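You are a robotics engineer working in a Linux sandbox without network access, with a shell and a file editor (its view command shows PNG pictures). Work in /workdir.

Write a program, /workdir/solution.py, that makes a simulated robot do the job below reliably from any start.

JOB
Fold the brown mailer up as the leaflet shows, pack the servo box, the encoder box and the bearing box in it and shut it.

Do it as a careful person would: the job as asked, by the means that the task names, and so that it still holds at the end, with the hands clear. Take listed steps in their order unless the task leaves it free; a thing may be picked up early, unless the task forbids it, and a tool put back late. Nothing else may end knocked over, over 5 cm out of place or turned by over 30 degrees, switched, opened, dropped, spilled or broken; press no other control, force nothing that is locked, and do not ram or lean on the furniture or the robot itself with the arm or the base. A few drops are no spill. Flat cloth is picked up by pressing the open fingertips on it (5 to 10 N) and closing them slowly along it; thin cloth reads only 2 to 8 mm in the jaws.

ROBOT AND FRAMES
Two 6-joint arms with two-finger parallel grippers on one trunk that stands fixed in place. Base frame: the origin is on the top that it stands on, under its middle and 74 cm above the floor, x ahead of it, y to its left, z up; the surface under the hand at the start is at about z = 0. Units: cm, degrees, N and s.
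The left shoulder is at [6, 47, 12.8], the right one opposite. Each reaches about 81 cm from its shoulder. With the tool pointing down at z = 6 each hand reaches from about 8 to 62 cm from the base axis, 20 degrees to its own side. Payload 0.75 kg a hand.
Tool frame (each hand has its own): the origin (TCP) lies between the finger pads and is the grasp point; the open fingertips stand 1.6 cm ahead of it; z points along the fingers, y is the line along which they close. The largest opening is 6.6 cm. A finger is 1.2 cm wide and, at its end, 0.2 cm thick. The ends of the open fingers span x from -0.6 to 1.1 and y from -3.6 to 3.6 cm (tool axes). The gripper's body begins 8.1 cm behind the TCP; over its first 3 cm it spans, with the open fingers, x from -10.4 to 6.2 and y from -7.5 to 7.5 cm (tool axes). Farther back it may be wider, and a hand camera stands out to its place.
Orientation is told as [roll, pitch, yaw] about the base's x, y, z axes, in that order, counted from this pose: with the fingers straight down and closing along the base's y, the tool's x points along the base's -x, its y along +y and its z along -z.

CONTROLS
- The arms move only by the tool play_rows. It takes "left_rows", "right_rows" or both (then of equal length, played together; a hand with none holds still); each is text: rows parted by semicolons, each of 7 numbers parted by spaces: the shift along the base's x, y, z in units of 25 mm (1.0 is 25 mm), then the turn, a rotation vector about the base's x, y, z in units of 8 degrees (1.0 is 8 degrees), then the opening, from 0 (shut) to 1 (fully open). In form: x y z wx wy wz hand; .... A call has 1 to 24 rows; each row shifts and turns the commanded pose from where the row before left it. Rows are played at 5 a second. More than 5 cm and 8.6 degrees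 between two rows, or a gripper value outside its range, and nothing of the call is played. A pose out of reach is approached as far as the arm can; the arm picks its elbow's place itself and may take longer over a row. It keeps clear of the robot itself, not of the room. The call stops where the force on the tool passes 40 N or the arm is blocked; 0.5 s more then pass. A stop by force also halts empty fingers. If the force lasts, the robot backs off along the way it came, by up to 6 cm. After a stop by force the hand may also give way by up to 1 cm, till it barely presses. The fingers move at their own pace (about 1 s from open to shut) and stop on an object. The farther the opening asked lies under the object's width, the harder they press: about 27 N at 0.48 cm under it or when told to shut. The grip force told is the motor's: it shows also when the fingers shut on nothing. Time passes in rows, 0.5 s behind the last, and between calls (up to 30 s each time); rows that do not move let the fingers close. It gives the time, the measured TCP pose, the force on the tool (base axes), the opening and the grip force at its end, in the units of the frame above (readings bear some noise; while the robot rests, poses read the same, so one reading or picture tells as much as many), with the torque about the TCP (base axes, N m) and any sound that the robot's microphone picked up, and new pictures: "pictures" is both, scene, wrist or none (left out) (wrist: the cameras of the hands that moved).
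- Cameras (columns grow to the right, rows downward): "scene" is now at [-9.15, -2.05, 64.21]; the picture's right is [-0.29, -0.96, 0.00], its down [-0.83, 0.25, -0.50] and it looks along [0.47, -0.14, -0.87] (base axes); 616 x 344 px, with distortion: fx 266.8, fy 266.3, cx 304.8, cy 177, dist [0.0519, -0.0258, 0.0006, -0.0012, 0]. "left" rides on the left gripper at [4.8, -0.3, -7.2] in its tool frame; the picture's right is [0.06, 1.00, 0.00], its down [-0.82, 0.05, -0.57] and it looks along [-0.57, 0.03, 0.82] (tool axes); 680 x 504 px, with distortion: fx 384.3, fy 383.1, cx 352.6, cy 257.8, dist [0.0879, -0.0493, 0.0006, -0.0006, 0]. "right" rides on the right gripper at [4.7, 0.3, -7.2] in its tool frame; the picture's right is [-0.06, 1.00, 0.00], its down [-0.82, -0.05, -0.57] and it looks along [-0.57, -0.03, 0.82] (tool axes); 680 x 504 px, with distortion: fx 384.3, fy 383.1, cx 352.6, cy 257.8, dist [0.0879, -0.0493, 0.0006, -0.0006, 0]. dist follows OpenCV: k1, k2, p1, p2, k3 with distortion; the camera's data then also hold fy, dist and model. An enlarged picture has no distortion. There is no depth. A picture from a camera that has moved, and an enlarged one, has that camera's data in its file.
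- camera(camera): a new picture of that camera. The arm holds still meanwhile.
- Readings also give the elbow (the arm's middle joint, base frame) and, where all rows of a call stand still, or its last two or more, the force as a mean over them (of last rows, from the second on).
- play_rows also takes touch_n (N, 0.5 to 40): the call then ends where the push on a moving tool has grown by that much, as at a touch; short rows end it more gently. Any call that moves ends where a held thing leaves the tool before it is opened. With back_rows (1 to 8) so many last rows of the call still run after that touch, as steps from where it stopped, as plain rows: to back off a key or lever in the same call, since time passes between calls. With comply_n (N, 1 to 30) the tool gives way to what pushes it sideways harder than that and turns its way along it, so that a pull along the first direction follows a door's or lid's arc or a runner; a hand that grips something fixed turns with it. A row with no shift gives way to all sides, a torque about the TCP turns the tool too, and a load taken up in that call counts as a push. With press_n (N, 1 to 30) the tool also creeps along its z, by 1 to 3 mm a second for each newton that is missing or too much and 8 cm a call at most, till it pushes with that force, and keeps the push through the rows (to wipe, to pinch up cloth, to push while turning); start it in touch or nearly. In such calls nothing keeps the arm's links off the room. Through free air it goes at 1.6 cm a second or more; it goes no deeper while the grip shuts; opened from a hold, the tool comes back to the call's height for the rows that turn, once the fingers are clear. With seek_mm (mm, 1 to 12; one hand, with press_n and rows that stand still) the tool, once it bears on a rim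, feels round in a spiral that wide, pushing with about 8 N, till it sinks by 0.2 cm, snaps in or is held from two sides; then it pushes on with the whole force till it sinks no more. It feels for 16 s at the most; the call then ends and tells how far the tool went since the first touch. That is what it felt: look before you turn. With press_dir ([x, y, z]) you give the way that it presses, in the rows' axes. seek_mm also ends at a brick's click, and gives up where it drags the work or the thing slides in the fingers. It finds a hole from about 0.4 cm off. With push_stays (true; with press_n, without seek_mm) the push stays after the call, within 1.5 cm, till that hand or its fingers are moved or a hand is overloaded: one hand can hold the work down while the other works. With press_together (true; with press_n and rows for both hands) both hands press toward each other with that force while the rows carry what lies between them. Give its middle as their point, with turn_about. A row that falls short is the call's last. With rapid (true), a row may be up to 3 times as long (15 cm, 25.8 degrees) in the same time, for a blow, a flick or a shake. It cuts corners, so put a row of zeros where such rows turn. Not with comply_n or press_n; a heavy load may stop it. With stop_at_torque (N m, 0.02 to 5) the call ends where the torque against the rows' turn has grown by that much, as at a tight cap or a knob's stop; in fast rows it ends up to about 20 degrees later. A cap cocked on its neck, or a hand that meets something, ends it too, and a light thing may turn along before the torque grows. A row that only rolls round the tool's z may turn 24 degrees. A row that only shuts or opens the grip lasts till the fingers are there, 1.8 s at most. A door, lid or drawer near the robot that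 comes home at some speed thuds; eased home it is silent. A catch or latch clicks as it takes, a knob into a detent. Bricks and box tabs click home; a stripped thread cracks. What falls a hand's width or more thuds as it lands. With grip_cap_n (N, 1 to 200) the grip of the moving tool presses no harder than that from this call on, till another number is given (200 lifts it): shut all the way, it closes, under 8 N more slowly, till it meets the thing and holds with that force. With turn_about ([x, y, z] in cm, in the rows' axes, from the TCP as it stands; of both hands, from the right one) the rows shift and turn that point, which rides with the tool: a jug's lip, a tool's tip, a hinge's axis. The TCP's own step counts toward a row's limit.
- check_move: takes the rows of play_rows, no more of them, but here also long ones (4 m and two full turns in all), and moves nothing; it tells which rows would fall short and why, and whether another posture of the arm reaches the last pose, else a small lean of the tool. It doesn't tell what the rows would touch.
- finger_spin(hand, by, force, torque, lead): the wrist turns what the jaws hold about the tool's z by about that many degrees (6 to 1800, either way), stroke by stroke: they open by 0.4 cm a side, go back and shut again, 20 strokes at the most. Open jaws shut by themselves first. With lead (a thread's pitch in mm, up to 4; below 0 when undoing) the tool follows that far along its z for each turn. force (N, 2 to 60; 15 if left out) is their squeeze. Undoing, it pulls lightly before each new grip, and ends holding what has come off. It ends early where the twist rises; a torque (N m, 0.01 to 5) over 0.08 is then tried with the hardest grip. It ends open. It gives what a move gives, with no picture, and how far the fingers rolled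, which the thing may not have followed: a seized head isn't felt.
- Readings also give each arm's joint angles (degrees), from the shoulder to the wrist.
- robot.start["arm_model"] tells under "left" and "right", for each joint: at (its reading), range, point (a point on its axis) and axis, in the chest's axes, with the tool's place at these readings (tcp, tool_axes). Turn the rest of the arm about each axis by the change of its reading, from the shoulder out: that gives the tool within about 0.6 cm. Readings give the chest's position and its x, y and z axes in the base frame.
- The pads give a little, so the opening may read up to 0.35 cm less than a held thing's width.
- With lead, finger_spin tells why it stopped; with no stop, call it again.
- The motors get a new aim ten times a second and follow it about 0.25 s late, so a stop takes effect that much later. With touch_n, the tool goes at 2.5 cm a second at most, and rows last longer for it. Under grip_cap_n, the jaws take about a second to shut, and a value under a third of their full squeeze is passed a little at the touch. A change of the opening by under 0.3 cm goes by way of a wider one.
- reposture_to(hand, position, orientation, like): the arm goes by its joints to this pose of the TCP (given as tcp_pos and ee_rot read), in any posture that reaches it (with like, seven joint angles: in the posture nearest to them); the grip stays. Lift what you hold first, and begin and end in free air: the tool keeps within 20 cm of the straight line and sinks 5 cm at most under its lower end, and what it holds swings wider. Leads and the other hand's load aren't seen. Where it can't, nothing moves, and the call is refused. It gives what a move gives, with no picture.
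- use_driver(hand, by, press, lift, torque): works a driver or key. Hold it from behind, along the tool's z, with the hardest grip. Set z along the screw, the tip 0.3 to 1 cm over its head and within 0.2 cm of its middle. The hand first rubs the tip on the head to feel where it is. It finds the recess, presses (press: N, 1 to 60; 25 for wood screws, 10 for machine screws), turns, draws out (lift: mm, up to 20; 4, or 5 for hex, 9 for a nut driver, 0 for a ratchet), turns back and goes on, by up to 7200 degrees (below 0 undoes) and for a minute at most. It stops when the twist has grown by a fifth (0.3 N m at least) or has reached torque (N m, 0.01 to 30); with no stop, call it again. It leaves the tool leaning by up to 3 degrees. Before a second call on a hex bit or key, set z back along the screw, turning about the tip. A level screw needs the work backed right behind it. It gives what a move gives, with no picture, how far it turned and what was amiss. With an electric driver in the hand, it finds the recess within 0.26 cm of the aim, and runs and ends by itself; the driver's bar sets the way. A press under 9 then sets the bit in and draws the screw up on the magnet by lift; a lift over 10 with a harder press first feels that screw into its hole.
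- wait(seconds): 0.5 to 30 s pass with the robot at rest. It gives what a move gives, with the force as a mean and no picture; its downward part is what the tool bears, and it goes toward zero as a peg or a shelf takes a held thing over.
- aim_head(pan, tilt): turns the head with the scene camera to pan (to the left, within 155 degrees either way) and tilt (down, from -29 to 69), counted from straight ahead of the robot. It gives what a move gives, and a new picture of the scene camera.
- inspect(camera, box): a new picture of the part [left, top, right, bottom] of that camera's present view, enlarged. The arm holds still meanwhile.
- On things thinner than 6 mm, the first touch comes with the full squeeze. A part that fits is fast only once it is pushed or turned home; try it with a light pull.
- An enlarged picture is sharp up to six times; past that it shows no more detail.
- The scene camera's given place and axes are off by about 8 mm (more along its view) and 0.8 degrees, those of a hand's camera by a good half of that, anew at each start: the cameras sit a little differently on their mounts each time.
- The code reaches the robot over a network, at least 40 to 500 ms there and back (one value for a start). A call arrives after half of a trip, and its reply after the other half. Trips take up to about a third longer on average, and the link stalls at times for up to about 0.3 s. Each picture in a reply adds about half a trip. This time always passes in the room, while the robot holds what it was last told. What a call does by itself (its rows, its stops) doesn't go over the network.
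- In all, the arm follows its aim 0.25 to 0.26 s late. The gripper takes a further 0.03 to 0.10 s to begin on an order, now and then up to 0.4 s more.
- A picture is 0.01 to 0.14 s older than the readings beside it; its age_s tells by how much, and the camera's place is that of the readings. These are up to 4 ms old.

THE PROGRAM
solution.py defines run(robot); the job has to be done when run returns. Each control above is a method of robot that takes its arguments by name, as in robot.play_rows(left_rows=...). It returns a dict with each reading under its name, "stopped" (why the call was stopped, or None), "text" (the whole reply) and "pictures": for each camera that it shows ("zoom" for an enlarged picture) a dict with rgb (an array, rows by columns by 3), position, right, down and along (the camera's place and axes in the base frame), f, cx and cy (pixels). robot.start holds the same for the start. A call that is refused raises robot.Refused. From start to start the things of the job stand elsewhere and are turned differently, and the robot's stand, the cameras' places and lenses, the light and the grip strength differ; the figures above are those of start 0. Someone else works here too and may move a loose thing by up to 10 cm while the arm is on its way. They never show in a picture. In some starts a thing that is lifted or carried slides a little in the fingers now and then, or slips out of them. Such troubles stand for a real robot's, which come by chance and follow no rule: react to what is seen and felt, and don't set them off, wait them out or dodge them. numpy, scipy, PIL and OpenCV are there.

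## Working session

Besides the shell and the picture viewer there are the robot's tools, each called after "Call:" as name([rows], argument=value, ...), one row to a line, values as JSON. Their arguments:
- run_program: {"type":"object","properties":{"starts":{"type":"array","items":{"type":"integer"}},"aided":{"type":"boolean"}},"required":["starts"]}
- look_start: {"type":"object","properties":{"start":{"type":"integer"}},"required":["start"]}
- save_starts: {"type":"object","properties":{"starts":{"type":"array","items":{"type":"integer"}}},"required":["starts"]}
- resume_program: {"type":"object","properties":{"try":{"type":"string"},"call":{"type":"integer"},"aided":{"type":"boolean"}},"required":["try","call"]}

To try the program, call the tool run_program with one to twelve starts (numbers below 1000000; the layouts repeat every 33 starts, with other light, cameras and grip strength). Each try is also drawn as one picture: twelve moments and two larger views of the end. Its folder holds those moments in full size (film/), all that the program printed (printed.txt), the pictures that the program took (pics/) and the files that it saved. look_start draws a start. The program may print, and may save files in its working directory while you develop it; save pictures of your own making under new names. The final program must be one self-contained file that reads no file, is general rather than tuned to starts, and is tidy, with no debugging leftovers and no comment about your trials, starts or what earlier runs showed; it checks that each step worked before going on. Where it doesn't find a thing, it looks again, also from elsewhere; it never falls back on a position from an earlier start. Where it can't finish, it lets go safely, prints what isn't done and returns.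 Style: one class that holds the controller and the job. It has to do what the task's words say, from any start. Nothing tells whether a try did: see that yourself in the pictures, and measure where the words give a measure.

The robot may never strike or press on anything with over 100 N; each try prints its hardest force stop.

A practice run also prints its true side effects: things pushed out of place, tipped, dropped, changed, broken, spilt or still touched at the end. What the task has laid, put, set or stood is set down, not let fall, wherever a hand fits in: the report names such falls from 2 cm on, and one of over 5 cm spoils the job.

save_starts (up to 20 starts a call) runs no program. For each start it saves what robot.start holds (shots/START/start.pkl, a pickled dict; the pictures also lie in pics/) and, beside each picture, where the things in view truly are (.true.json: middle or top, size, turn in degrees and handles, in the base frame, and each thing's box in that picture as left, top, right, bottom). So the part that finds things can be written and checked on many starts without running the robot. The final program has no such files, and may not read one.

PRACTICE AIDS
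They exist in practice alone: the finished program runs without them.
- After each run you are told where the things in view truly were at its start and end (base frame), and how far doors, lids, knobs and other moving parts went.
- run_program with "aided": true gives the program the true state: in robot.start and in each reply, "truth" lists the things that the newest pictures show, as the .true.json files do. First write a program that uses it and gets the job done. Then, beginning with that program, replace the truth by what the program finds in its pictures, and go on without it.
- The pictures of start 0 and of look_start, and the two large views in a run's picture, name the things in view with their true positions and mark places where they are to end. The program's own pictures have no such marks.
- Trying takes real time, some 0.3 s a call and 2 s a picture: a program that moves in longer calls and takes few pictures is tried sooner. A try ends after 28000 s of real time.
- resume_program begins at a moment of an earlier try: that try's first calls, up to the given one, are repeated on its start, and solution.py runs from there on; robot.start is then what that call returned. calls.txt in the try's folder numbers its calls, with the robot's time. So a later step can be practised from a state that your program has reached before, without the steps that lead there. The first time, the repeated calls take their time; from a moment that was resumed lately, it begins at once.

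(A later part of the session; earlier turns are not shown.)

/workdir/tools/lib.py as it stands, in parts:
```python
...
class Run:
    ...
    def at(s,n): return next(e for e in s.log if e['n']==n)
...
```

```bash
cd /workdir && cat src/50_boxes.py src/90_run.py; cat dev/logged.py
```

```text
    # ---------------------------------------------------------------- the small boxes

    def spot_boxes(self, names):
        """The places of small boxes on the table. One that the scene camera misses is sought by the hands."""
        for hand in HANDS:
            self.stand_by(hand)
        view, found = self.look("scene"), {}
        middle, half = ((self.edge - 12) / 2, 0), ((self.edge + 12) / 2, 60)
        for name in names:
            found[name] = self.spot_box(view, name, middle, half)
            for hand, x, y in [] if found[name] else [(hand, x, y) for y in (24, 44) for x in (28, 10) for hand in HANDS]:
                if (x, y) != (10, 44):
                    ways = [vec(0.3, 0, 1), vec(0, 0.3, 1), vec(0, -0.3, 1), vec(0.5, -0.3 * SIDES[hand], 1)]
                    found[name] = self.spot_box(self.peer(hand, vec(x, y * SIDES[hand], 0), ways, 34), name, middle, half)
                    self.stand_by(hand)
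                if found[name]:
                    break
            if not found[name]:
                raise RuntimeError(f"the {name} is not found")
        return found

    def grasp_pose(self, hand, box, leans):
        """The easiest pose for taking a box by its long sides, with the hand leaning along it."""
        tip = box.place + 0.55 * Z
        tools = [(lean, leaning(cos(lean) * Z + sin(lean) * heading + sway * np.cross(Z, heading), heading), sway)
                 for heading in (turn(Z, box.yaw + half_turn) @ X for half_turn in (0, 180))
                 for lean in leans for sway in (0, -0.14, 0.14)]
        _, tool, _ = max(tools, key=lambda t: min(self.ease(hand, tip + 2 * Z, t[1], FULL_OPENING), 3)
                         - abs(t[0]) / 60 - 4 * abs(t[2]) - np.linalg.norm(to_rotvec(t[1] @ leaning(Z, X).T)) / 400)
        return tip, tool

    def draw_out(self, hand, name, box):
        """Slides a box that lies too near an arm's base to be grasped outward, under the fingertips."""
        outward = (box.place - self.arms[hand].points[1]) * vec(1, 1, 0)
        distance, outward = np.linalg.norm(outward), unit(outward)
        box = self.spot_box(self.peer(hand, box.place, [Z + 0.6 * outward], 22), name, box.place, (12, 12))
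        if box is None:
            raise RuntimeError(f"the {name} is no longer where it was")
        place, shift = box.place + max(13.6 - distance, -0.4) * outward + 1.5 * Z, 7 * unit(outward + X)
        tools = [leaning(cos(15) * Z + sin(15) * outward, turn(Z, yaw) @ X) for yaw in range(0, 360, 45)]
        self.press({hand: (place, max(tools, key=lambda tool: self.ease(hand, place + Z, tool, 0)))}, 5, 6, give=0)
        self.move(hand, (self.goal(hand)[0] + shift,), step=0.4, press_n=5, press_dir=DOWN)
        self.back_out(hand, 4)
        box.place = box.place + shift
        return box

    def pick(self, hand, name, box, leans):
        """Picks a box up, looking again on the way down in case it has been moved."""
        for _ in range(4):
            tip, tool = self.grasp_pose(hand, box, leans)
            if np.linalg.norm(tip - self.arms[hand].points[1]) < 23 and self.ease(hand, tip + 2 * Z, tool, FULL_OPENING) < 0.2:
                box = self.draw_out(hand, name, box)
                tip, tool = self.grasp_pose(hand, box, leans)
            self.go(hand, tip + tool @ vec(2.5, 0, -9), tool, FULL_OPENING)
            for back in (9, 3.5):
                self.move(hand, (tip + tool @ vec(2.5 * (back > 5), 0, -back), tool), free=True)
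                seen = self.spot_box(self.look(hand), name, box.place, (12, 12))
                if seen is None:
                    raise RuntimeError(f"the {name} is no longer where it was")
                twist = (seen.yaw - box.yaw + 90) % 180 - 90
                moved = np.linalg.norm(seen.place - box.place) > 2 or abs(twist) > 12
                box, tip, tool = seen, seen.place + 0.55 * Z, turn(Z, twist) @ tool
                if moved:
                    break
            if not moved:
                break
        self.move(hand, (tip - 2.5 * tool[:, 2], tool), free=True)
        self.move(hand, (tip,), step=0.7)
        self.move(hand, (tip, tool, 0))
        if abs(self.arms[hand].opening - BOXES[name].width) > 0.7:
            self.move(hand, (tip, tool, FULL_OPENING))
            raise RuntimeError(f"the {name} is not between the fingers")
        self.arms[hand].loaded = True
        self.move(hand, (tip + 4.5 * Z,), step=1.5, free=True)
        return tool

    def set_down(self, hand, tip, spare):
        """Lowers the box in a hand to a place and opens the fingers by some way."""
        arm = self.arms[hand]
        if arm.opening < 2:
            arm.loaded = False
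            raise RuntimeError("the box has slipped from the fingers")
        self.move(hand, (tip + 1.2 * Z,), step=1.2)
        self.move(hand, (tip,), step=0.4)
        arm.loaded = False
        self.move(hand, (None, None, min(arm.opening + spare, FULL_OPENING)))

    def set_down_anywhere(self, hand):
        """Puts a carried box down below the hand, or beside the mailer if that is in the way."""
        arm = self.arms[hand]
        tip, tool = self.pose(hand)
        if arm.opening < 2:
            arm.loaded = False
            return
        if tip[2] > 3 and (tip[0] > self.edge - 4 or cdist([tip[:2]], self.rim()[:, :2]).min() < 7):
            tip = vec(24, 32 * SIDES[hand], 6)
            self.go(hand, tip, tool)
        self.set_down(hand, vec(*tip[:2], 0.6 if tip[2] > 3 else tip[2]), 2)

    def clear_table(self):
        """Moves the boxes that lie where the blank will be worked on to the table's front corners."""
        def is_aside(box):
            return box.place[0] > 17 and (box.place[1] > 38 or box.place[1] < -49)

        def move_one():
            name = max((name for name in boxes if not is_aside(boxes[name])), key=lambda name: boxes[name].place[0])
            hand = "left" if boxes[name].place[1] > 0 else "right"
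            taken = [box.place for other, box in boxes.items() if other != name] + list(self.rim())
            places = [vec(x, y, 0) for x, y in PARKING_PLACES if y * SIDES[hand] > 0]
            place = max(places, key=lambda place: min(cdist([place], taken).min(), 8.5))
            tool = self.pick(hand, name, boxes[name], (0, 15, -15, 30, -30))
            heading = np.degrees(np.arctan2(tool[0, 1], -tool[1, 1]))
            turns = [turn(Z, yaw - heading) @ tool for yaw in range(0, 360, 180)]
            tool = max(turns, key=lambda axes: self.ease(hand, place + 2.5 * Z, axes, FULL_OPENING))
            self.go(hand, place + 5 * Z, tool)
            self.set_down(hand, place + 0.55 * Z, 1.5)
            self.back_out(hand, 6)

        def measure():
            boxes.update(self.spot_boxes(BOXES))
            self.locate()

        boxes = self.spot_boxes(BOXES)
        self.ensure("clear the boxes away", lambda: all(map(is_aside, boxes.values())), move_one, measure, tries=7)

    def stow(self, name):
        """Picks a box up and lays it in its place on the mailer's floor, coming in under the tuck flap."""
        box, slot = self.spot_boxes([name])[name], BOXES[name]
        hand = "left" if box.place[1] > self.state["y"] else "right"
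        self.pick(hand, name, box, (16,))
        tool = leaning(self.way(sin(16), -sin(slot.lean), cos(16)), self.way(1, 0, 0))
        tip = self.at(0.5, slot.slot, 0.85 + 0.02 * abs(slot.lean))
        way_in = [self.at(5.5, 18 * SIDES[hand], 11), self.at(5.5, 6 * SIDES[hand], 10), tip + self.way(1.5, 0, 9), tip + 7 * Z]
        self.go(hand, way_in[0], tool)
        self.move(hand, *zip(way_in[1:]), free=True)
        self.set_down(hand, tip, 0.8)
        self.move(hand, *zip(way_in[:1:-1]), step=1.5)
        self.note_packed(self.look(hand))
        self.move(hand, *zip(way_in[1::-1]), free=True)
        self.stand_by(hand)

    def note_packed(self, view):
        """Notes the boxes that a view shows on the mailer's floor."""
        for name in BOXES:
            box = self.spot_box(view, name, self.at(0, 0, 0), (7, 11), CARD)
            if box and np.all(np.abs((box.place - self.at(0, 0, 0)) @ turn(Z, self.state["yaw"])) < (5, 8.5, 1)):
                self.packed.add(name)

    def pack(self):
        """Lays the three boxes side by side in the mailer."""
        def measure(name):
            self.locate()
            if name not in self.packed:
                self.note_packed(self.peer("left", self.at(0, 0, 0), [self.way(0.45, 0.3, 1), self.way(0.4, 0.5, 1)], 24))
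                self.stand_by("left")

        self.carry(*PACKING_PLACE, within=1.5)
        self.stand_by("right")
        for name in BOXES:
            self.ensure(f"pack the {name}", lambda: name in self.packed, lambda: self.stow(name), lambda: measure(name), tries=4)

    # ---------------------------------------------------------------- the job

    def prepare(self):
        for _ in range(3):
            self.find_blank()
            if self.calibrate():
                return
        raise RuntimeError("the cameras do not agree on where the blank lies")

    def run(self):
        stages = [("finding the mailer", self.prepare), ("making room on the table", self.clear_table),
                  ("raising the front and back wall", self.raise_walls), ("folding the ears", self.fold_ears),
                  ("locking the side walls", self.raise_sides), ("folding the lid's flaps", self.fold_lid_flaps),
                  ("packing the boxes", self.pack), ("shutting the lid", self.shut)]
        try:
            while stages:
                stages[0][1]()
                stages.pop(0)
            print("The mailer is folded, packed and shut.")
        except RuntimeError as trouble:
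            print(f"Stopped, {trouble}. Not done: {', '.join(name for name, _ in stages)}.")
            self.let_go()
        for hand in HANDS:
            try:
                self.stand_by(hand)
            except RuntimeError as trouble:
                print(f"The {hand} hand stays where it is: {trouble}.")


def run(robot):
    MailerJob(robot).run()
import pickle, copy, glob, time, traceback, inspect as _ins
np.set_printoptions(precision=1, suppress=True, linewidth=200)
def true_state(truth, state):
    state = dict(state)
    for t in truth:
        if t['name'] == 'brown mailer': state.update(x=t['centre'][0], y=t['centre'][1], yaw=(t['yaw'] + 90) % 360 - 180, tilt=t['tilt'])
        elif 'now' in t:
            n = t['name'][13:].replace('lid wing', 'wing').replace('wall top', 'top').replace(' wall', '').replace('tuck flap', 'tuck')
            state[n.replace('left', 'R').replace('right', 'left').replace('R', 'right')] = t['now']
    return state
def short(n): return n.replace('left ', 'L').replace('right ', 'R').replace(' ear', 'E')
class Logged(MailerJob):
    def __init__(self, robot):
        self.log, self.n, self.true, self.t0, self.stage, self.snaps, self.things = [], 0, {}, time.time(), 0, {}, {}
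        self.out = open('trace.txt', 'w', buffering=1)
        if 'resume' in OPT:
            run, call = OPT['resume'].split(':')
            self.__dict__.update(pickle.load(open(sorted(glob.glob(f'/workdir/runs/{run}*'))[0] + '/snaps.pkl', 'rb'))[int(call)]); self.robot = robot; self.reply = robot.start; self.__dict__.setdefault('locked', set())
        else: super().__init__(robot)
        self.start = {k: v for k, v in robot.start.items() if k != 'pictures'}
    def say(self, *a): print('#%d' % self.n, *a, file=self.out)
    def snap(self):
        keep = {k: v for k, v in self.__dict__.items() if k not in ('robot', 'log', 'out', 'snaps', 't0', 'reply', 'cameras', 'overview', 'start')}
        lite = lambda v: SimpleNamespace(**{k: x for k, x in vars(v).items() if k != 'maps'})
        self.snaps[self.n] = dict(copy.deepcopy(keep), cameras={h: lite(v) for h, v in self.cameras.items()}, overview=self.overview and lite(self.overview))
    def call(self, name, **args):
        who = [f.function for f in _ins.stack(0)[1:9] if f.function not in ('call', 'play', 'move', '<lambda>', 'act', 'ensure', 'wrapped')][:2]
        try: r = super().call(name, **args)
        except RuntimeError as e: self.say('REFUSED', who, e); raise
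        self.n += 1; self.true = true_state(r.get('truth', []), self.true)
        for t in r.get('truth', []):
            if t['name'].endswith('box'): self.things[t['name']] = t
        pics = {k: dict(p, rgb=cv2.imencode('.jpg', p['rgb'][..., ::-1], [cv2.IMWRITE_JPEG_QUALITY, 97, cv2.IMWRITE_JPEG_SAMPLING_FACTOR, cv2.IMWRITE_JPEG_SAMPLING_FACTOR_444])[1]) for k, p in (r.get('pictures') or {}).items()}
        self.log.append(dict(r, n=self.n, call=name, args=args, who=who, pictures=pics, state=dict(self.state), true=dict(self.true), arms={h: (a.q, a.goal, a.opening, a.offsets.copy()) for h, a in self.arms.items()}))
        if r.get('stopped'): self.say('STOP', who, r['stopped'][8:85])
        if r.get('heard'): self.say('HEARD', r['heard'])
        for k in r:
            if 'reach' in k or 'short' in k: self.say('SHORT', who, k[:5], str(r[k])[:70])
        return r
    def best_state(self, *a):
        r = super().best_state(*a); self.sup = r[1]; return r
    def locate(self, angles=None, *a, **k):
        try: super().locate(angles, *a, **k)
        finally:
            T = self.true; f = lambda n, p=0: '%s=%.*f' % (short(n), p, self.state[n]) + ('(%+.*f)' % (p, self.state[n] - T[n]) if n in T and abs(self.state[n] - T[n]) > (.25 if p else 1.5) else '')
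            off = [f'{short(n)}!{T[n]:.0f}' for n in PANELS if n in T and n not in (angles or {}) and abs(T[n] - self.state[n]) > 9]
            self.say('  ', _ins.stack(0)[1].function[:9], f('x', 1), f('y', 1), f('yaw'), *[f(n) for n in angles or {}], *off, 'sup %.2f' % self.sup if self.sup < .85 else '', 'TILT %s' % T['tilt'] if T.get('tilt') else '')
            self.snap()
    def ensure(self, what, done, act, measure, **k):
        if 'tries' in OPT and k.get('tries', 3) < 7: k['tries'] = int(OPT['tries'])
        def wrapped():
            self.snap(); self.say(what, 't=%d real=%d' % (self.reply.get('time_s', 0), time.time() - self.t0))
            try: act()
            except RuntimeError as e: self.say('TROUBLE', str(e)[:100], [f.name for f in traceback.extract_tb(e.__traceback__)][1:6]); raise
        super().ensure(what, done, wrapped, measure, **k)
    def calibrate(self):
        ok = super().calibrate(); T = self.true
        self.say('calibrated', ok, 'edge %.1f' % self.edge, vec(*(self.state[k] - T.get(k, 0) for k in ('x', 'y', 'yaw'))), *[a.offsets for a in self.arms.values()], 'real=%d' % (time.time() - self.t0)); return ok
    def spot_box(self, view, name, *a):
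        b = super().spot_box(view, name, *a); t = self.things.get(name)
        if b and t and (np.linalg.norm(b.place[:2] - t['centre'][:2]) > (1.5 if view.camera == 'scene' else .9) or abs((b.yaw - t['yaw'] + 180) % 360 - 180) > 5 or b.likeness < .62): self.say('  ', name, view.camera, 'err', b.place[:2] - t['centre'][:2], (b.yaw - t['yaw'] + 180) % 360 - 180, 'like %.2f' % b.likeness)
        return b
for k, name in enumerate(('prepare', 'clear_table', 'raise_walls', 'fold_ears', 'raise_sides', 'fold_lid_flaps', 'pack', 'shut')):
    def stage(self, k=k, name=name):
        if k < self.stage or k > int(OPT.get('stop', 99)): return
        self.stage = k; self.snap(); self.say('==', k, name); getattr(MailerJob, name)(self)
    setattr(Logged, name, stage)
def run(robot):
    d = Logged(robot)
    try:
        if 'do' in OPT: exec(open(OPT['do']).read(), dict(globals(), d=d))
        else: d.run()
    except BaseException: d.say('CRASH', traceback.format_exc()[-900:]); raise
    finally:
        d.say('END', ' '.join('%s=%.0f' % (short(n), v) for n, v in d.true.items()), 'real=%d' % (time.time() - d.t0))
        pickle.dump(d.snaps, open('snaps.pkl', 'wb')); pickle.dump(d.log, open('log.pkl', 'wb'))
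```

```bash
cd /workdir && ls runs | tail -12; cat tools/cl.py tools/show.py tools/tr.py tools/sub.py; cat runs/063_start7/trace.txt | cut -c1-220
```

```text
059_start11
059_start15
059_start19
060_start1
061_start1
062_start1
063_start10
063_start11
063_start18
063_start3
063_start4
063_start7
"""cl.py RUN a b : logged calls with tips in the (true) mailer frame, miss from goal, force"""
exec(open('/workdir/tools/lib.py').read())
np.set_printoptions(precision=1,floatmode='fixed')
R=Run(sys.argv[1]); J=R.job(int(sys.argv[2])); last={}
f=lambda v,p=1:' '.join('%.*f'%(p,x) for x in v)
for e in R.log:
    if int(sys.argv[2])<=e['n']<=int(sys.argv[3]):
        T={**e['state'],**e['true']}; out=[]
        for h,(q,g,op,off) in e['arms'].items():
            if h+'_rows' in e['args'] or e['call']=='wait' and h+'_force' in e:
                a=J.arms[h]; a.q,a.goal=q,g; tip=J.pose(h)[0]; Rm=turn(Z,T['yaw'])
                out.append('%s[%s] miss[%s] F[%s] op%.1f'%(h[0],f((tip-vec(T['x'],T['y'],0))@Rm),f((tip-J.goal(h)[0])@Rm),f(np.array(e[h+'_force'])@Rm,0),op))
        ch=['%s=%.*f'%(k.replace('left ','L').replace('right ','R').replace(' ear','E'),k in'xy',v) for k,v in e['true'].items() if last and abs(v-last.get(k,v))>(.25 if k in 'xy' else 1.5)]
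        for k,v in e['true'].items():
            if k not in last or abs(v-last[k])>(.25 if k in 'xy' else 1.5): last[k]=v
        print(e['n'],'/'.join(w[:9] for w in e['who']),e['call'] if e['call']!='play_rows' else e['args'].get('press_n',''),*out,*ch,'STOP' if e.get('stopped') else '',e.get('heard') or '')
"""show.py RUN call [call...] [w=600] : pictures of logged calls, side by side, with the estimated (blue) model -> view/s.png"""
exec(open('/workdir/tools/lib.py').read())
args=[a for a in sys.argv[1:] if '=' not in a]; opt=dict(a.split('=') for a in sys.argv[1:] if '=' in a)
R=Run(args[0]); ims=[]
for n in map(int,args[1:]):
    e=R.at(n)
    if not e['pictures']: e=next(x for x in R.log if x['n']>=n and x['pictures'])
    J=R.job(e['n']); view,rgb=R.view(J,e)
    st=R.next_state(e['n']) if opt.get('m','est')=='est' else {**e['state'],**e['true']}
    im=rgb if opt.get('m')=='0' else draw(J,view,rgb,st); w=int(opt.get('w',600)); im=cv2.resize(im,(w,int(w*im.shape[0]/im.shape[1])),interpolation=cv2.INTER_AREA)
    cv2.putText(im,str(e['n']),(4,16),0,.55,(255,255,0),2); ims.append(im)
c=int(opt.get('c',2)); h=max(i.shape[0] for i in ims); ims=[np.pad(i,((0,h-i.shape[0]),(0,0),(0,0))) for i in ims]; ims+=[0*ims[0]]*(-len(ims)%min(c,len(ims)))
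cv2.imwrite('/workdir/view/s.png',np.vstack([np.hstack(ims[i:i+c]) for i in range(0,len(ims),c)])[...,::-1])
"""tr.py RUN [all]: the unusual lines of each start's trace"""
import sys,glob,re
for f in sorted(glob.glob(f'/workdir/runs/{sys.argv[1]}*/trace.txt')):
    print('--',f.split('/')[-2]); last=None
    for l in open(f):
        l=re.sub(r' real=\d+','',l.rstrip()); l=re.sub(r'; the commanded.*|: the force on the tool.*','',l); w=l.split()
        if len(w)<2: print(l); continue
        key=re.sub(r' t=\d+','',' '.join(w[1:]))
        head=' t=' in l
        if head and key not in('move the mailer','slide the blank','clear the boxes away'):
            if key==last: print(l[:60],'AGAIN')
            last=key
        elif head or w[1]=='==' or 'HEARD click' in l: pass
        elif len(sys.argv)>2 and w[1] not in('act','ensure','pin','measure') or re.search(r'STOP|TROUBLE|SHORT|REFUSED|CRASH|END|sup |err|TILT|HEARD|calibrated|\([+-]\d\d\)|\([+-][1-9]\.',l) or not l.startswith('#'): print(l[:190])
def sub(f,a,b):
    f='/workdir/src/'+next(x for x in __import__('os').listdir('/workdir/src') if x.startswith(f)) if '/' not in f else f
    s=open(f).read(); assert s.count(a)==1,(f,s.count(a),a); open(f,'w').write(s.replace(a,b))
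def cut(f,a,b,new):
    f='/workdir/src/'+next(x for x in __import__('os').listdir('/workdir/src') if x.startswith(f)) if '/' not in f else f
    s=open(f).read(); assert s.count(a)==1,(f,s.count(a),a); i=s.index(a); j=s.index(b,i+1) if b else len(s); open(f,'w').write(s[:i]+new+s[j:])
#0 == 0 prepare
#50 calibrated True edge 34.0 [ 0.3 -0.3 -0.8] [ 0.9 -0.4 -0.  -0.7 -1.5 -0.4] [ 0.6  0.7 -0.6 -3.3  1.   0.1] real=271
#50 == 1 clear_table
#51 clear the boxes away t=149 real=275
#68    measure x=15.0(+0.3) y=15.0(-0.3) yaw=16 sup 0.84 
#68 clear the boxes away t=177 real=317
#85    measure x=15.0(+0.3) y=15.0(-0.3) yaw=16 sup 0.84 
#85 == 2 raise_walls
#85 lift the back wall t=200 real=353
#85 slide the blank t=200 real=353
#97    act x=29.0 y=-15.8(-0.4) yaw=4  
#99    act x=29.8 y=-19.3(-0.4) yaw=1  
#106    ensure x=29.8 y=-19.5(-0.3) yaw=1  
#124    pin x=29.8 y=-19.9(-0.4) yaw=1  
#134    measure_b x=30.3 y=-20.3(-0.4) yaw=6 back=52 LbackE=9 RbackE=-10(-10)  
#134 fold the back wall up t=331 real=617
#134 slide the blank t=331 real=617
#146    act x=26.2 y=-13.2(-0.3) yaw=-6 RbackE!0  
#148    act x=25.4 y=-12.1(-0.4) yaw=-9 RbackE!0  
#155    ensure x=25.2 y=-11.9(-0.3) yaw=-9 RbackE!0  
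#162    pin x=25.3 y=-11.8(-0.4) yaw=-9 RbackE!0  
#163 STOP ['go', 'fold_back_wall'] in row 2 (right hand): the force on the tool passed its limit at 40 N (the re
#163 TROUBLE stopped in row 2 (right hand): the force on the tool passed its limit at 40 N (the readings are from ['<lambda>', 'fold_back_wall', 'go', 'play']
#167    measure_b x=25.3 y=-11.8(-0.4) yaw=-9 back=49 LbackE=-32(-39) RbackE=-23(-23) sup 0.82 
#167 fold the back wall up t=390 real=712
#174    pin x=25.4 y=-11.6(-0.3) yaw=-9 LbackE!8 RbackE!0 sup 0.82 
#183    <lambda> x=31.6 y=-13.0(-0.4) yaw=-30 back=194(+115) LbackE!10 RbackE!-0  
#195    measure_b x=37.4 y=-17.1(-0.4) yaw=-54 back=55 LbackE=-8(-18) RbackE=-1  
#195 fold the back wall up t=467 real=850
#195 slide the blank t=467 real=850
#205 STOP ['drag', 'fold_back_wall'] in row 20 (left hand): the force on the tool passed its limit at 40 N (the re
#205 TROUBLE stopped in row 20 (left hand): the force on the tool passed its limit at 40 N (the readings are from ['act', 'play']
#213    ensure x=37.4(+3.0) y=-17.1 yaw=-54(-5) back!8 LbackE!-36 Louter!-37 sup 0.49 TILT 3
#213 TROUBLE the mailer is not seen as it should be ['<lambda>', 'fold_back_wall', 'drag', 'ensure', 'ensure']
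#216    measure_b x=34.5 y=-17.4(-0.5) yaw=-49 back=4(-4) LbackE=-37 RbackE=0 Louter!-37 sup 0.72 TILT 3
#218 END x=34 y=-17 yaw=-49 tilt=3 RfrontE=1 Rtop=1 Router=0 Rinner=0 front=0 RbackE=-0 back=8 LfrontE=-0 Rwing=0 Louter=-37 Ltop=0 Linner=0 LbackE=-36 lid=-2 Lwing=-2 tuck=-0 real=972
```

```bash
cd /workdir && cat tools/lib.py; cat tools/dry.py; nproc; free -m
```

```text
import sys,glob,pickle,json,time,numpy as np,cv2
sys.path.insert(0,'/workdir/tools')
from vis import grid,load
exec(''.join(open(f).read() for f in sorted(glob.glob('/workdir/src/*.py'))))
np.set_printoptions(precision=2,suppress=True,linewidth=200)
def true_state(truth,state):
    state=dict(state)
    for t in truth:
        if t['name']=='brown mailer': state.update(x=t['centre'][0],y=t['centre'][1],yaw=t['yaw']-90)
        elif 'now' in t:
            n=t['name'][13:].replace('lid wing','wing').replace('wall top','top').replace(' wall','').replace('tuck flap','tuck')
            state[n.replace('left','R').replace('right','left').replace('R','right')]=t['now']
    return state
def draw(J,view,rgb,state,reach=4):
    m=J.match(view,state,reach); im=np.ascontiguousarray(rgb.copy()); rots,shifts=stacked_poses(state)
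    P=turned(rots[RIM_PANEL],RIM_PLACE)+shifts[RIM_PANEL]
    for u in J.project(view,P)[::2]:
        if abs(u).max()<3000: cv2.circle(im,(int(u[0]+.5),int(u[1]+.5)),0,(90,90,255),-1)
    if m:
        for u,w in zip(m.pixels,m.weight): cv2.circle(im,(int(u[0]+.5),int(u[1]+.5)),1,(0,255,0) if w>.6 else (255,255,0),-1)
    return im
def job(n=1,edge=39.1,**state):
    d=pickle.load(open(f'/workdir/shots/{n}/start.pkl','rb')); J=MailerJob(SimpleNamespace(start=d)); J.edge=edge; J.state.update(state)
    for h in HANDS: a=J.arms[h]; a.q=a.goal=J.posture(h,vec(28,42*SIDES[h],21),leaning(Z,X))
    return J
def judge(J,hand,poses,bend=1,skip=3.5,states=None):
    """worst: limit margin, |q4|, reach, fold, card clearance (beyond skip from the tip), table, mast, other hand, biggest joint step per cm"""
    arm,other=J.arms[hand],J.arms[OTHER[hand]]; C,R=arm_spheres(other,other.q,other.opening); out=[]; q=None
    lows,highs=(np.array([np.r_[pick(p.outline,axis=0),0] for p in PANELS.values()])[:,None] for pick in (np.min,np.max))
    for i,(tip,tool,op) in enumerate(poses):
        if q is None:
            try: q=J.posture(hand,tip,tool,bend)
            except RuntimeError: return None
        q0=q; q,e=inverse(arm,tip-TIP*tool[:,2],tool,q)
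        if e>.3: return None
        rots,shifts=stacked_poses({**J.state,**(states[i] if states else {})}); c,r=arm_spheres(arm,q,op); far=((c-tip)@tool[:,2]<-skip)|(np.linalg.norm(c-tip,axis=1)>12)
        loc=(c-shifts[:,None])@rots; card=np.linalg.norm(loc-np.clip(loc,lows,highs),axis=2).min(0)-.15-r
        tab=np.hypot(np.maximum(c[:,0]-J.edge,0),np.maximum(c[:,2],0))-r
        out.append((np.minimum(q-arm.limits[:,0],arm.limits[:,1]-q).min(),abs(q[4]),-np.linalg.norm(forward(arm,q)[2][4]-arm.points[1]),-q[2],card[far].min(),tab[far].min(),(np.hypot(c[:,0],c[:,1])-r).min(),(cdist(c,C)-R-r[:,None]).min(),-np.abs(q-q0).max()))
    o=np.array(out).min(0); return dict(zip('lim q4 reach fold card table mast hand step'.split(),np.round(o*[1,1,-1,-1,1,1,1,1,-1],1)))
def merit(j): return -99 if j is None else min(j['lim']/8,(j['q4']-12)/5,(57-j['reach'])/2,(166-j['fold'])/4,j['card']*1.5,j['table']*1.5,(j['mast']-3)/1.5,j['hand']/1.5)
def fmt(j): return 'None' if j is None else ' '.join('%s=%g'%kv for kv in j.items())
class Run:
    def __init__(s,run):
        s.dir=sorted(glob.glob(f'/workdir/runs/{run}*'))[0]; s.log=pickle.load(open(s.dir+'/log.pkl','rb')); s.snaps=pickle.load(open(s.dir+'/snaps.pkl','rb'))
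    def at(s,n): return next(e for e in s.log if e['n']==n)
    def next_state(s,n): return next((e for e in s.log if e['n']>n and not e['pictures']),s.log[-1])['state']
    def job(s,n):
        J=MailerJob.__new__(MailerJob); k=min([k for k in s.snaps if k>=n] or [max(s.snaps)]); import copy; J.__dict__.update(copy.deepcopy(s.snaps[k])); e=s.at(n); J.state=dict(e['state'])
        for h,(q,g,op,off) in e['arms'].items(): a=J.arms[h]; a.q,a.goal,a.opening=q,g,op
        return J
    def view(s,J,e):
        (k,p),=e['pictures'].items(); p=dict(p,rgb=cv2.imdecode(p['rgb'],1)[...,::-1].copy()); v=J.view(e['args'].get('camera','scene'),p)
        return v,(p['rgb'] if p.get('dist') is None else cv2.undistort(p['rgb'],v.lens,vec(*p['dist'])))
"""dry.py starts... : the whole job against a perfect robot and perfect outcomes (reach, planner, clearance)"""
exec(open('/workdir/tools/lib.py').read())
import os,inspect,traceback
EDGES=dict(enumerate((39.9,39.1,39.3,39.5,34.4,39.1,38.3,34.3,39.2,38.7,34,33.8,39.1,38.9,38.7,39.3,39.5,38.9,33.6,38.8)))
SAID=set()
class Dry(MailerJob):
    def __init__(s,n):
        d=pickle.load(open(f'/workdir/shots/{n}/start.pkl','rb')); super().__init__(SimpleNamespace(start=d)); s.n=n; s.calls=s.pics=0; s.said=set()
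        T=json.load(open(glob.glob(f'/workdir/shots/{n}/pics/*scene.true.json')[0])); s.T=T if isinstance(T,list) else T.get('things',T)
        s.boxes={t['name']:SimpleNamespace(place=vec(*t['centre'][:2],0),yaw=t['yaw']) for t in s.T if t['name'] in BOXES}
    def who(s): return [f.function for f in inspect.stack(0)[2:9] if f.function not in('call','play','move','<lambda>','act','ensure')][:2]
    def call(s,name,**a):
        s.calls+=1
        if name=='reposture_to': s.arms[a['hand']].q=np.array(a['like'])[JOINTS]
        if name=='aim_head': return s.robot.start
    def look(s,c,box=None): s.pics+=1
    def look_at(s,p): s.pics+=1
    def play(s,paths,free=False,**o):
        for h,p in paths.items():
            a=s.arms[h]; qs=np.array([q for q,_ in p]); reach=max(np.linalg.norm(forward(a,q)[2][4]-a.points[1]) for q in qs); w=[]
            if reach>56.5 and 'stand_by' not in s.who(): w+=['reach %.0f'%reach]
            if np.abs(qs[:,4]).min()<11.5: w+=['q4 %.0f'%np.abs(qs[:,4]).min()]
            if qs[:,2].max()>162: w+=['folded %.0f'%qs[:,2].max()]
            if np.abs(np.diff(np.vstack([a.q,qs]),axis=0)).max()>17: w+=['jump']
            b=s.arms[OTHER[h]]; C,R=arm_spheres(b,b.q,b.opening); g=m=99
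            for q,op in p[::2]+p[-1:]:
                c,r=arm_spheres(a,q,op); g=min(g,(cdist(c,C)-R-r[:,None]).min()); m=min(m,(np.hypot(c[:,0],c[:,1])-r).min())
            if g<.5 and len(paths)==1: w+=['hands %.1f'%g]
            if m<4.5: w+=['mast %.1f'%m]
            if w and (h,*s.who(),w[0][:4]) not in SAID: SAID.add((h,*s.who(),w[0][:4])); print('  ',s.n,h,s.who(),*w,qs[-1].round())
            if os.environ.get('V'): print('     ',h,s.who(),len(p),qs[-1].round())
            a.q=a.goal=p[-1][0]; a.asked=a.opening=p[-1][1]
            if a.asked==0: a.opening=BOXES[s.held].width if a.loaded or 'pick' in s.who() else .3 if 'carry' in [f.function for f in inspect.stack(0)[:10]] else 0
        s.calls+=(len(p)+23)//24
    def prepare(s):
        s.cameras={h:s.view(h,s.robot.start['pictures'][h]) for h in HANDS}; s.state=true_state(s.T,s.state)
        for h in HANDS: s.stand_by(h)
        if os.environ.get('CAL'):
            for h in HANDS:
                for p in s.calibration_poses(h,9): s.go(h,*p,6.6)
                s.stand_by(h)
        s.edge=EDGES[s.n]
    def locate(s,angles=None,others=(),hand=None,target=None):
        s.best_state=lambda v,g,sp:(s.state,1); super().locate(angles,others,hand,target)
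    def spot_boxes(s,names): s.pics+=1; return {n:s.boxes[n] for n in names}
    def spot_box(s,v,name,*a): return s.boxes[name]
    def pick(s,hand,name,*a): s.held=name; return super().pick(hand,name,*a)
    def draw_out(s,*a): print("  ",s.n,"draw_out"); return super().draw_out(*a)
    def set_down(s,hand,tip,*a):
        super().set_down(hand,tip,*a); y=s.pose(hand)[1][:,1]; s.boxes[s.held]=SimpleNamespace(place=tip*vec(1,1,0),yaw=np.degrees(np.arctan2(y[1],y[0]))+90)
    def ensure(s,what,done,act,measure,**k):
        def w():
            try: act()
            except RuntimeError as e: print('  ',s.n,'TROUBLE',what,e,[f.name for f in traceback.extract_tb(e.__traceback__)][1:6]); raise
        super().ensure(what,done,w,measure,**k)
for n in map(int,sys.argv[1:]):
    t=time.time(); J=Dry(n); J.run(); print(n,'calls',J.calls,'pics',J.pics,'%.0fs'%(time.time()-t),flush=True)
2
               total        used        free      shared  buff/cache   available
Mem:            3984         335        3675          13         195        3648
Swap:              0           0           0
```

```bash
cd /workdir && python3 tools/cl.py 063_start7 155 196 | cut -c1-230; python3 - <<'E'
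exec(open('/workdir/tools/lib.py').read())
R=Run('063_start7')
for n in (158,159,160,161,162,163):
    e=R.at(n); print(n,e['call'],e['who'],{k:e[k] for k in e if k in('right_force','left_force','right_joint angles','right_tcp_pos')}, e.get('stopped'))
E
```

```text
155 look/look_at inspect  
156 go/press  r[2.4 -16.4 4.5] miss[-0.1 -0.0 -0.2] F[11 5 -5] op0.0  
157 press/pin  r[2.5 -16.4 2.3] miss[-0.0 -0.1 0.1] F[0 1 8] op0.0  
158 press/pin  r[2.5 -16.3 1.4] miss[-0.0 0.0 0.1] F[2 -3 7] op0.0  
159 press/pin 6 r[2.2 -16.5 1.1] miss[-0.0 0.2 -0.2] F[2 2 8] op0.0  
160 press/pin 13.0 r[2.3 -16.6 0.8] miss[0.4 0.6 -0.5] F[-4 -0 28] op0.0  
161 press/pin 20 r[2.3 -16.6 0.8] miss[0.6 0.9 -0.5] F[-0 6 27] op0.0  
162 look/look_at inspect  
163 go/fold_back  l[-1.8 15.0 5.9] miss[-15.8 -27.1 -13.8] F[-4 6 1] op0.0 STOP 
164 back_out/let_go 1 r[2.4 -16.5 0.9] miss[0.0 0.0 0.0] F[-4 -4 10] op0.0  
165 back_out/let_go  r[2.2 -16.6 2.0] miss[-0.1 -0.1 -0.4] F[0 1 -12] op0.0  
166 back_out/let_go  r[3.0 -22.8 8.6] miss[-0.1 0.1 -0.1] F[3 3 -11] op0.0  
167 look/look_at inspect  
168 go/press  r[3.0 -16.5 4.8] miss[0.4 -0.1 0.1] F[-9 -6 3] op0.0  
169 press/pin  r[2.7 -16.4 2.2] miss[0.1 -0.0 -0.0] F[4 -3 6] op0.0  
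170 press/pin  r[2.6 -16.4 1.4] miss[0.0 -0.0 0.1] F[3 -1 7] op0.0  
171 press/pin 6 r[2.4 -16.5 1.1] miss[-0.0 0.1 -0.2] F[2 1 8] op0.0  
172 press/pin 13.0 r[2.2 -16.6 0.8] miss[0.4 0.5 -0.5] F[-6 -6 34] op0.0 y=-11.3  
173 press/pin 20 r[2.3 -16.7 0.8] miss[0.7 0.9 -0.5] F[-0 11 24] op0.0  
174 look/look_at inspect  
175 go/fold_back  l[14.3 41.5 19.2] miss[-0.2 -0.1 -0.5] F[15 -6 1] op0.0 x=25.4  
176 go/fold_back reposture_to  
177 go/fold_back  l[-14.6 22.1 5.8] miss[0.1 -0.1 0.0] F[5 -4 10] op0.0  
178 fold_back/raise_wal  l[-14.8 19.2 4.2] miss[-0.1 0.1 -0.1] F[-3 8 8] op0.0  
179 fold_back/raise_wal  l[-12.0 9.1 4.1] miss[-0.2 0.0 0.3] F[-5 13 10] op0.0  
180 overfold/fold_back  l[-7.7 -0.7 4.2] miss[-0.2 -0.1 -0.0] F[-10 9 6] op0.0 x=31.1 y=-12.4 yaw=-28 back=80 LbackE=10 lid=2  
181 overfold/fold_back  l[-7.7 -0.6 3.6] miss[-0.2 -0.1 -0.0] F[-11 8 6] op0.0 x=31.5  
182 look/look_at inspect  
183 look/locate camera  
184 overfold/fold_back  l[-7.7 -0.7 3.5] miss[-0.0 0.0 0.2] F[-15 1 7] op0.0 x=37.1 y=-16.4 yaw=-52 back=78  
185 overfold/fold_back  l[-7.7 -0.7 3.1] miss[-0.0 0.0 0.1] F[-14 3 8] op0.0  
186 overfold/fold_back wait l[-7.6 -0.9 3.1] miss[0.1 0.0 0.1] F[-10 0 6] op0.0 r[1.9 -16.5 0.9] miss[-0.1 1.2 -0.4] F[0 1 0] op0.0  
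187 overfold/fold_back wait l[-7.6 -0.8 3.1] miss[0.2 0.1 0.1] F[-8 -0 4] op0.0 r[1.9 -16.5 0.9] miss[-0.1 1.2 -0.4] F[1 1 1] op0.0  
188 overfold/fold_back wait l[-7.7 -0.9 3.1] miss[0.2 0.0 0.1] F[-4 -0 3] op0.0 r[1.8 -16.5 0.9] miss[-0.1 1.2 -0.4] F[0 -0 1] op0.0 x=37.4  
189 overfold/fold_back wait l[-7.7 -0.9 3.0] miss[0.2 0.0 0.0] F[-3 0 4] op0.0 r[1.8 -16.5 0.9] miss[-0.1 1.2 -0.4] F[-1 0 1] op0.0  
190 overfold/fold_back wait l[-7.7 -0.9 3.0] miss[0.2 0.1 -0.0] F[-3 1 2] op0.0 r[1.8 -16.5 0.9] miss[-0.1 1.2 -0.4] F[0 1 1] op0.0  
191 overfold/fold_back wait l[-7.7 -0.8 2.9] miss[0.2 0.1 -0.1] F[-3 -1 1] op0.0 r[1.8 -16.5 0.9] miss[-0.1 1.2 -0.4] F[1 0 1] op0.0  
192 overfold/fold_back  l[-18.7 2.4 6.2] miss[-0.1 -0.0 0.0] F[-11 -2 5] op0.0 y=-16.7 back=54  
193 fold_back/raise_wal  l[-27.8 16.0 9.3] miss[-0.1 0.0 0.1] F[-2 -3 -9] op0.0  
194 look/look_at inspect  
195 look/locate camera  
196 go/press  l[-25.8 35.6 43.7] miss[-0.2 -0.1 -0.1] F[0 3 -10] op0.0  
158 play_rows ['press', 'pin'] {'left_force': [2.7, -7.9, -4.3], 'right_tcp_pos': [25.68, -29.2, 2.92], 'right_force': [1.1, -3.5, 7.3], 'right_joint angles': [12.5, -4.2, 0.0, 153.1, 71.9, 43.7, -104.6]} None
159 play_rows ['press', 'pin'] {'left_force': [3.2, -7.1, -4.3], 'right_tcp_pos': [25.43, -29.36, 2.57], 'right_force': [2.0, 2.1, 7.8], 'right_joint angles': [12.0, -3.7, 0.0, 154.2, 74.1, 43.4, -108.9]} None
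160 play_rows ['press', 'pin'] {'left_force': [3.3, -5.9, -3.5], 'right_tcp_pos': [25.6, -29.36, 2.19], 'right_force': [-4.3, 0.3, 28.2], 'right_joint angles': [11.4, -2.3, 0.0, 154.9, 77.8, 43.5, -114.1]} None
161 play_rows ['press', 'pin'] {'left_force': [1.5, -7.5, -4.4], 'right_tcp_pos': [25.61, -29.4, 2.17], 'right_force': [0.7, 5.6, 27.0], 'right_joint angles': [10.9, -2.0, 0.0, 155.2, 79.1, 43.8, -115.7]} None
162 inspect ['look', 'look_at'] {} None
163 play_rows ['go', 'fold_back_wall'] {'left_force': [-2.6, 6.9, 0.8], 'right_tcp_pos': [25.62, -29.39, 2.21], 'right_force': [-0.4, -0.6, 4.2], 'right_joint angles': [10.6, -1.9, 0.0, 155.4, 79.8, 44.2, -116.5]} stopped in row 2 (right hand): the force on the tool passed its limit at 40 N (the readings are from after the stop); the commanded pose is now the measured one
```

```bash
cd /workdir && python3 - <<'E'
exec(open('/workdir/tools/lib.py').read())
np.set_printoptions(precision=0)
for r in ('063_start7','063_start10','063_start11','063_start18','063_start3','059_start15','059_start19','059_start1'):
    R=Run(r); print('--',r)
    ns=[e['n'] for e in R.log if any('fold_back' in w for w in e['who']) and 'drag' not in e['who']]
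    if not ns: continue
    out=[]
    for e in R.log:
        if ns[0]-3<=e['n']<=ns[-1] and 'right_force' in e:
            T=e['true']; out.append('%d%s Fz%.0f y%.0f b%.0f'%(e['n'],e['call'][0],e['right_force'][2],T['yaw'],T['back']))
    print(' | '.join(out[:20]), R.at(ns[0])['right_joint angles'])
E
```

```text
-- 063_start7
160p Fz28 y-9 b49 | 161p Fz27 y-9 b49 | 163p Fz4 y-9 b49 | 164p Fz10 y-9 b49 | 165p Fz-12 y-9 b49 | 166p Fz-11 y-9 b49 | 168p Fz3 y-9 b49 | 169p Fz6 y-9 b49 | 170p Fz7 y-9 b49 | 171p Fz8 y-9 b49 | 172p Fz34 y-8 b49 | 173p Fz24 y-8 b49 | 175p Fz2 y-8 b49 | 176r Fz1 y-8 b49 | 177p Fz2 y-8 b49 | 178p Fz2 y-8 b49 | 179p Fz1 y-8 b49 | 180p Fz1 y-28 b80 | 181p Fz1 y-29 b79 | 184p Fz2 y-52 b78 [10.6, -1.9, 0.0, 155.4, 79.8, 44.2, -116.5]
-- 063_start10
187p Fz23 y-10 b50 | 188p Fz30 y-10 b50 | 190p Fz33 y-10 b50 | 191r Fz32 y-10 b50 | 192p Fz32 y-10 b50 | 193p Fz32 y-10 b50 | 194p Fz33 y-10 b50 | 195p Fz32 y-10 b138 | 197p Fz31 y-10 b141 | 198p Fz32 y-10 b143 | 199p Fz32 y-10 b144 | 200p Fz32 y-10 b146 | 201p Fz31 y-10 b147 | 202p Fz32 y-10 b148 | 203p Fz34 y-11 b150 | 204w Fz33 y-11 b154 | 205p Fz32 y-11 b155 | 206w Fz32 y-11 b156 | 207p Fz31 y-11 b153 | 208w Fz33 y-11 b151 [11.5, -2.2, 0.0, 155.4, 75.5, 44.9, -111.7]
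-- 063_start11
196p Fz29 y-9 b50 | 197p Fz25 y-9 b50 | 199p Fz34 y-9 b50 | 200r Fz34 y-9 b50 | 201p Fz34 y-9 b50 | 202p Fz33 y-9 b50 | 203p Fz33 y-9 b50 | 204p Fz33 y-9 b138 | 206p Fz30 y-9 b141 | 207p Fz33 y-9 b142 | 208p Fz33 y-9 b144 | 209p Fz32 y-9 b145 | 210p Fz31 y-9 b146 | 211p Fz31 y-9 b148 | 212p Fz33 y-9 b149 | 213w Fz32 y-9 b151 | 214w Fz32 y-9 b155 | 215p Fz32 y-9 b156 | 216w Fz32 y-9 b157 | 217p Fz32 y-9 b154 [13.9, -1.5, 0.0, 155.0, 74.7, 43.3, -115.7]
-- 063_start18
257p Fz16 y-9 b49 | 258p Fz26 y-9 b49 | 260p Fz34 y-9 b49 | 261r Fz34 y-9 b49 | 262p Fz33 y-9 b49 | 263p Fz34 y-9 b49 | 264p Fz34 y-9 b49 | 265p Fz33 y-9 b128 | 266p Fz34 y-9 b138 | 268p Fz34 y-10 b140 | 269p Fz33 y-10 b142 | 270p Fz34 y-10 b144 | 271p Fz34 y-10 b145 | 272p Fz33 y-10 b147 | 273p Fz30 y-10 b148 | 274w Fz30 y-10 b151 | 275w Fz32 y-10 b153 | 276w Fz30 y-10 b153 | 277w Fz33 y-10 b154 | 278w Fz33 y-10 b154 [13.3, -1.9, 0.0, 155.0, 74.3, 42.9, -113.8]
-- 063_start3
193p Fz27 y-3 b49 | 194p Fz26 y-3 b49 | 196p Fz28 y-3 b49 | 197r Fz28 y-3 b49 | 198p Fz27 y-3 b49 | 199p Fz27 y-3 b49 | 200p Fz27 y-3 b49 | 201p Fz29 y-3 b138 | 203p Fz30 y-3 b140 | 204p Fz30 y-3 b141 | 205p Fz31 y-3 b143 | 206p Fz30 y-3 b145 | 207p Fz30 y-3 b146 | 208p Fz30 y-3 b148 | 209p Fz31 y-3 b149 | 210w Fz31 y-3 b152 | 211w Fz30 y-3 b155 | 212w Fz30 y-3 b156 | 213w Fz30 y-3 b156 | 214w Fz30 y-3 b157 [0.6, 7.3, 0.0, 140.4, 59.9, 54.3, -114.3]
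-- 059_start15
189p Fz25 y-3 b49 | 190p Fz26 y-3 b49 | 192p Fz29 y-3 b49 | 193r Fz30 y-3 b49 | 194p Fz29 y-3 b49 | 195p Fz30 y-3 b49 | 196p Fz29 y-3 b49 | 197p Fz29 y-3 b137 | 199p Fz29 y-3 b139 | 200p Fz29 y-3 b140 | 201p Fz28 y-3 b142 | 202p Fz29 y-3 b143 | 203p Fz29 y-3 b145 | 204p Fz29 y-3 b146 | 205p Fz29 y-3 b147 | 206w Fz29 y-3 b148 | 207w Fz29 y-3 b149 | 208w Fz29 y-3 b150 | 209w Fz29 y-3 b151 | 210w Fz29 y-3 b152 [-1.1, 7.5, 0.0, 140.0, 61.1, 55.4, -111.1]
-- 059_start19
188p Fz27 y-5 b49 | 189p Fz23 y-5 b49 | 191p Fz29 y-5 b49 | 192r Fz28 y-5 b49 | 193p Fz28 y-5 b49 | 194p Fz28 y-5 b49 | 195p Fz28 y-5 b49 | 196p Fz28 y-5 b137 | 198p Fz27 y-5 b140 | 199p Fz28 y-5 b141 | 200p Fz27 y-5 b143 | 201p Fz28 y-5 b145 | 202p Fz28 y-5 b146 | 203p Fz29 y-5 b146 | 204p Fz29 y-5 b148 | 205w Fz27 y-5 b150 | 206w Fz28 y-5 b152 | 207w Fz28 y-5 b153 | 208w Fz28 y-5 b154 | 209w Fz28 y-5 b155 [1.1, 6.1, 0.0, 142.2, 59.3, 54.3, -110.7]
-- 059_start1
195p Fz28 y-4 b48 | 196p Fz23 y-4 b48 | 198p Fz30 y-4 b48 | 199r Fz29 y-4 b48 | 200p Fz29 y-4 b48 | 201p Fz29 y-4 b48 | 202p Fz29 y-4 b48 | 203p Fz28 y-4 b138 | 205p Fz29 y-4 b140 | 206p Fz29 y-4 b142 | 207p Fz29 y-4 b144 | 208p Fz29 y-4 b145 | 209w Fz29 y-4 b148 | 210p Fz29 y-4 b148 | 211p Fz29 y-4 b149 | 212p Fz29 y-4 b150 | 213w Fz29 y-5 b154 | 214w Fz29 y-5 b156 | 215w Fz29 y-5 b158 | 216p Fz29 y-5 b158 [-0.2, 6.0, 0.0, 142.4, 64.4, 52.7, -114.6]
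```

```bash
cd /workdir && python3 - <<'E'
exec(open('/workdir/tools/lib.py').read())
R=Run('063_start7')
for n in (161,173,175):
    e=R.at(n); print(n,[ (k,e[k]) for k in e if k not in('text','pictures','state','true','arms','args','truth') and not any(w in k for w in('elbow','torque','chest','joint','left_','head'))])
print(R.at(173)['text'][:1500])
E
```

```text
161 [('stopped', None), ('time_s', 384.1), ('right_tcp_pos', [25.61, -29.4, 2.17]), ('right_ee_rot', [23.9, -39.8, 49.2]), ('right_force', [0.7, 5.6, 27.0]), ('right_still pressing with', 20), ('right_opening', 0.01), ('right_grip_force', 25.7), ('n', 161), ('call', 'play_rows'), ('who', ['press', 'pin'])]
173 [('stopped', None), ('time_s', 399.8), ('right_tcp_pos', [25.89, -29.32, 2.2]), ('right_ee_rot', [23.5, -39.7, 49.6]), ('right_force', [1.4, 10.6, 24.2]), ('right_still pressing with', 20), ('right_opening', 0.01), ('right_grip_force', 25.1), ('stops so far', '1, the hardest at 40 N'), ('n', 173), ('call', 'play_rows'), ('who', ['press', 'pin'])]
175 [('stopped', None), ('time_s', 403.7), ('right_tcp_pos', [25.9, -29.3, 2.24]), ('right_ee_rot', [23.7, -40.3, 49.6]), ('right_force', [-1.3, -3.2, 1.7]), ('right_opening', 0.01), ('right_grip_force', 25.6), ('stops so far', '1, the hardest at 40 N'), ('n', 175), ('call', 'play_rows'), ('who', ['go', 'fold_back_wall'])]
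time_s: 399.8
left_tcp_pos: [25.65, 4.98, 6.65]
left_ee_rot: [-22.7, -8.3, 5.1]
left_force: [-0.6, 4.3, 1.4]
left_torque: [-0.11, -0.11, -0.07]
left_opening: 0.0
left_grip_force: 25.2
left_joint angles: [64.7, 13.3, 0.0, 108.3, 0.9, 34.4, 67.5]
left_elbow: [11.4, 35.54, 40.82]
right_tcp_pos: [25.89, -29.32, 2.2]
right_ee_rot: [23.5, -39.7, 49.6]
right_force: [1.4, 10.6, 24.2]
right_still pressing with: 20
right_torque: [-0.27, -0.16, -0.25]
right_opening: 0.01
right_grip_force: 25.1
right_joint angles: [11.1, -1.8, 0.0, 154.6, 78.5, 43.6, -115.0]
right_elbow: [10.99, -46.08, 42.94]
right joints allow a turn about the tool's z of: [180.0, -60.0]
chest position: [0.0, -0.01, 12.79]
chest axes: [[1.0, 0.0, 0.0002], [0.0, 1.0, -0.0002], [-0.0002, 0.0002, 1.0]]
head pan, tilt: [-0.1, 68.7]
stops so far: 1, the hardest at 40 N
```

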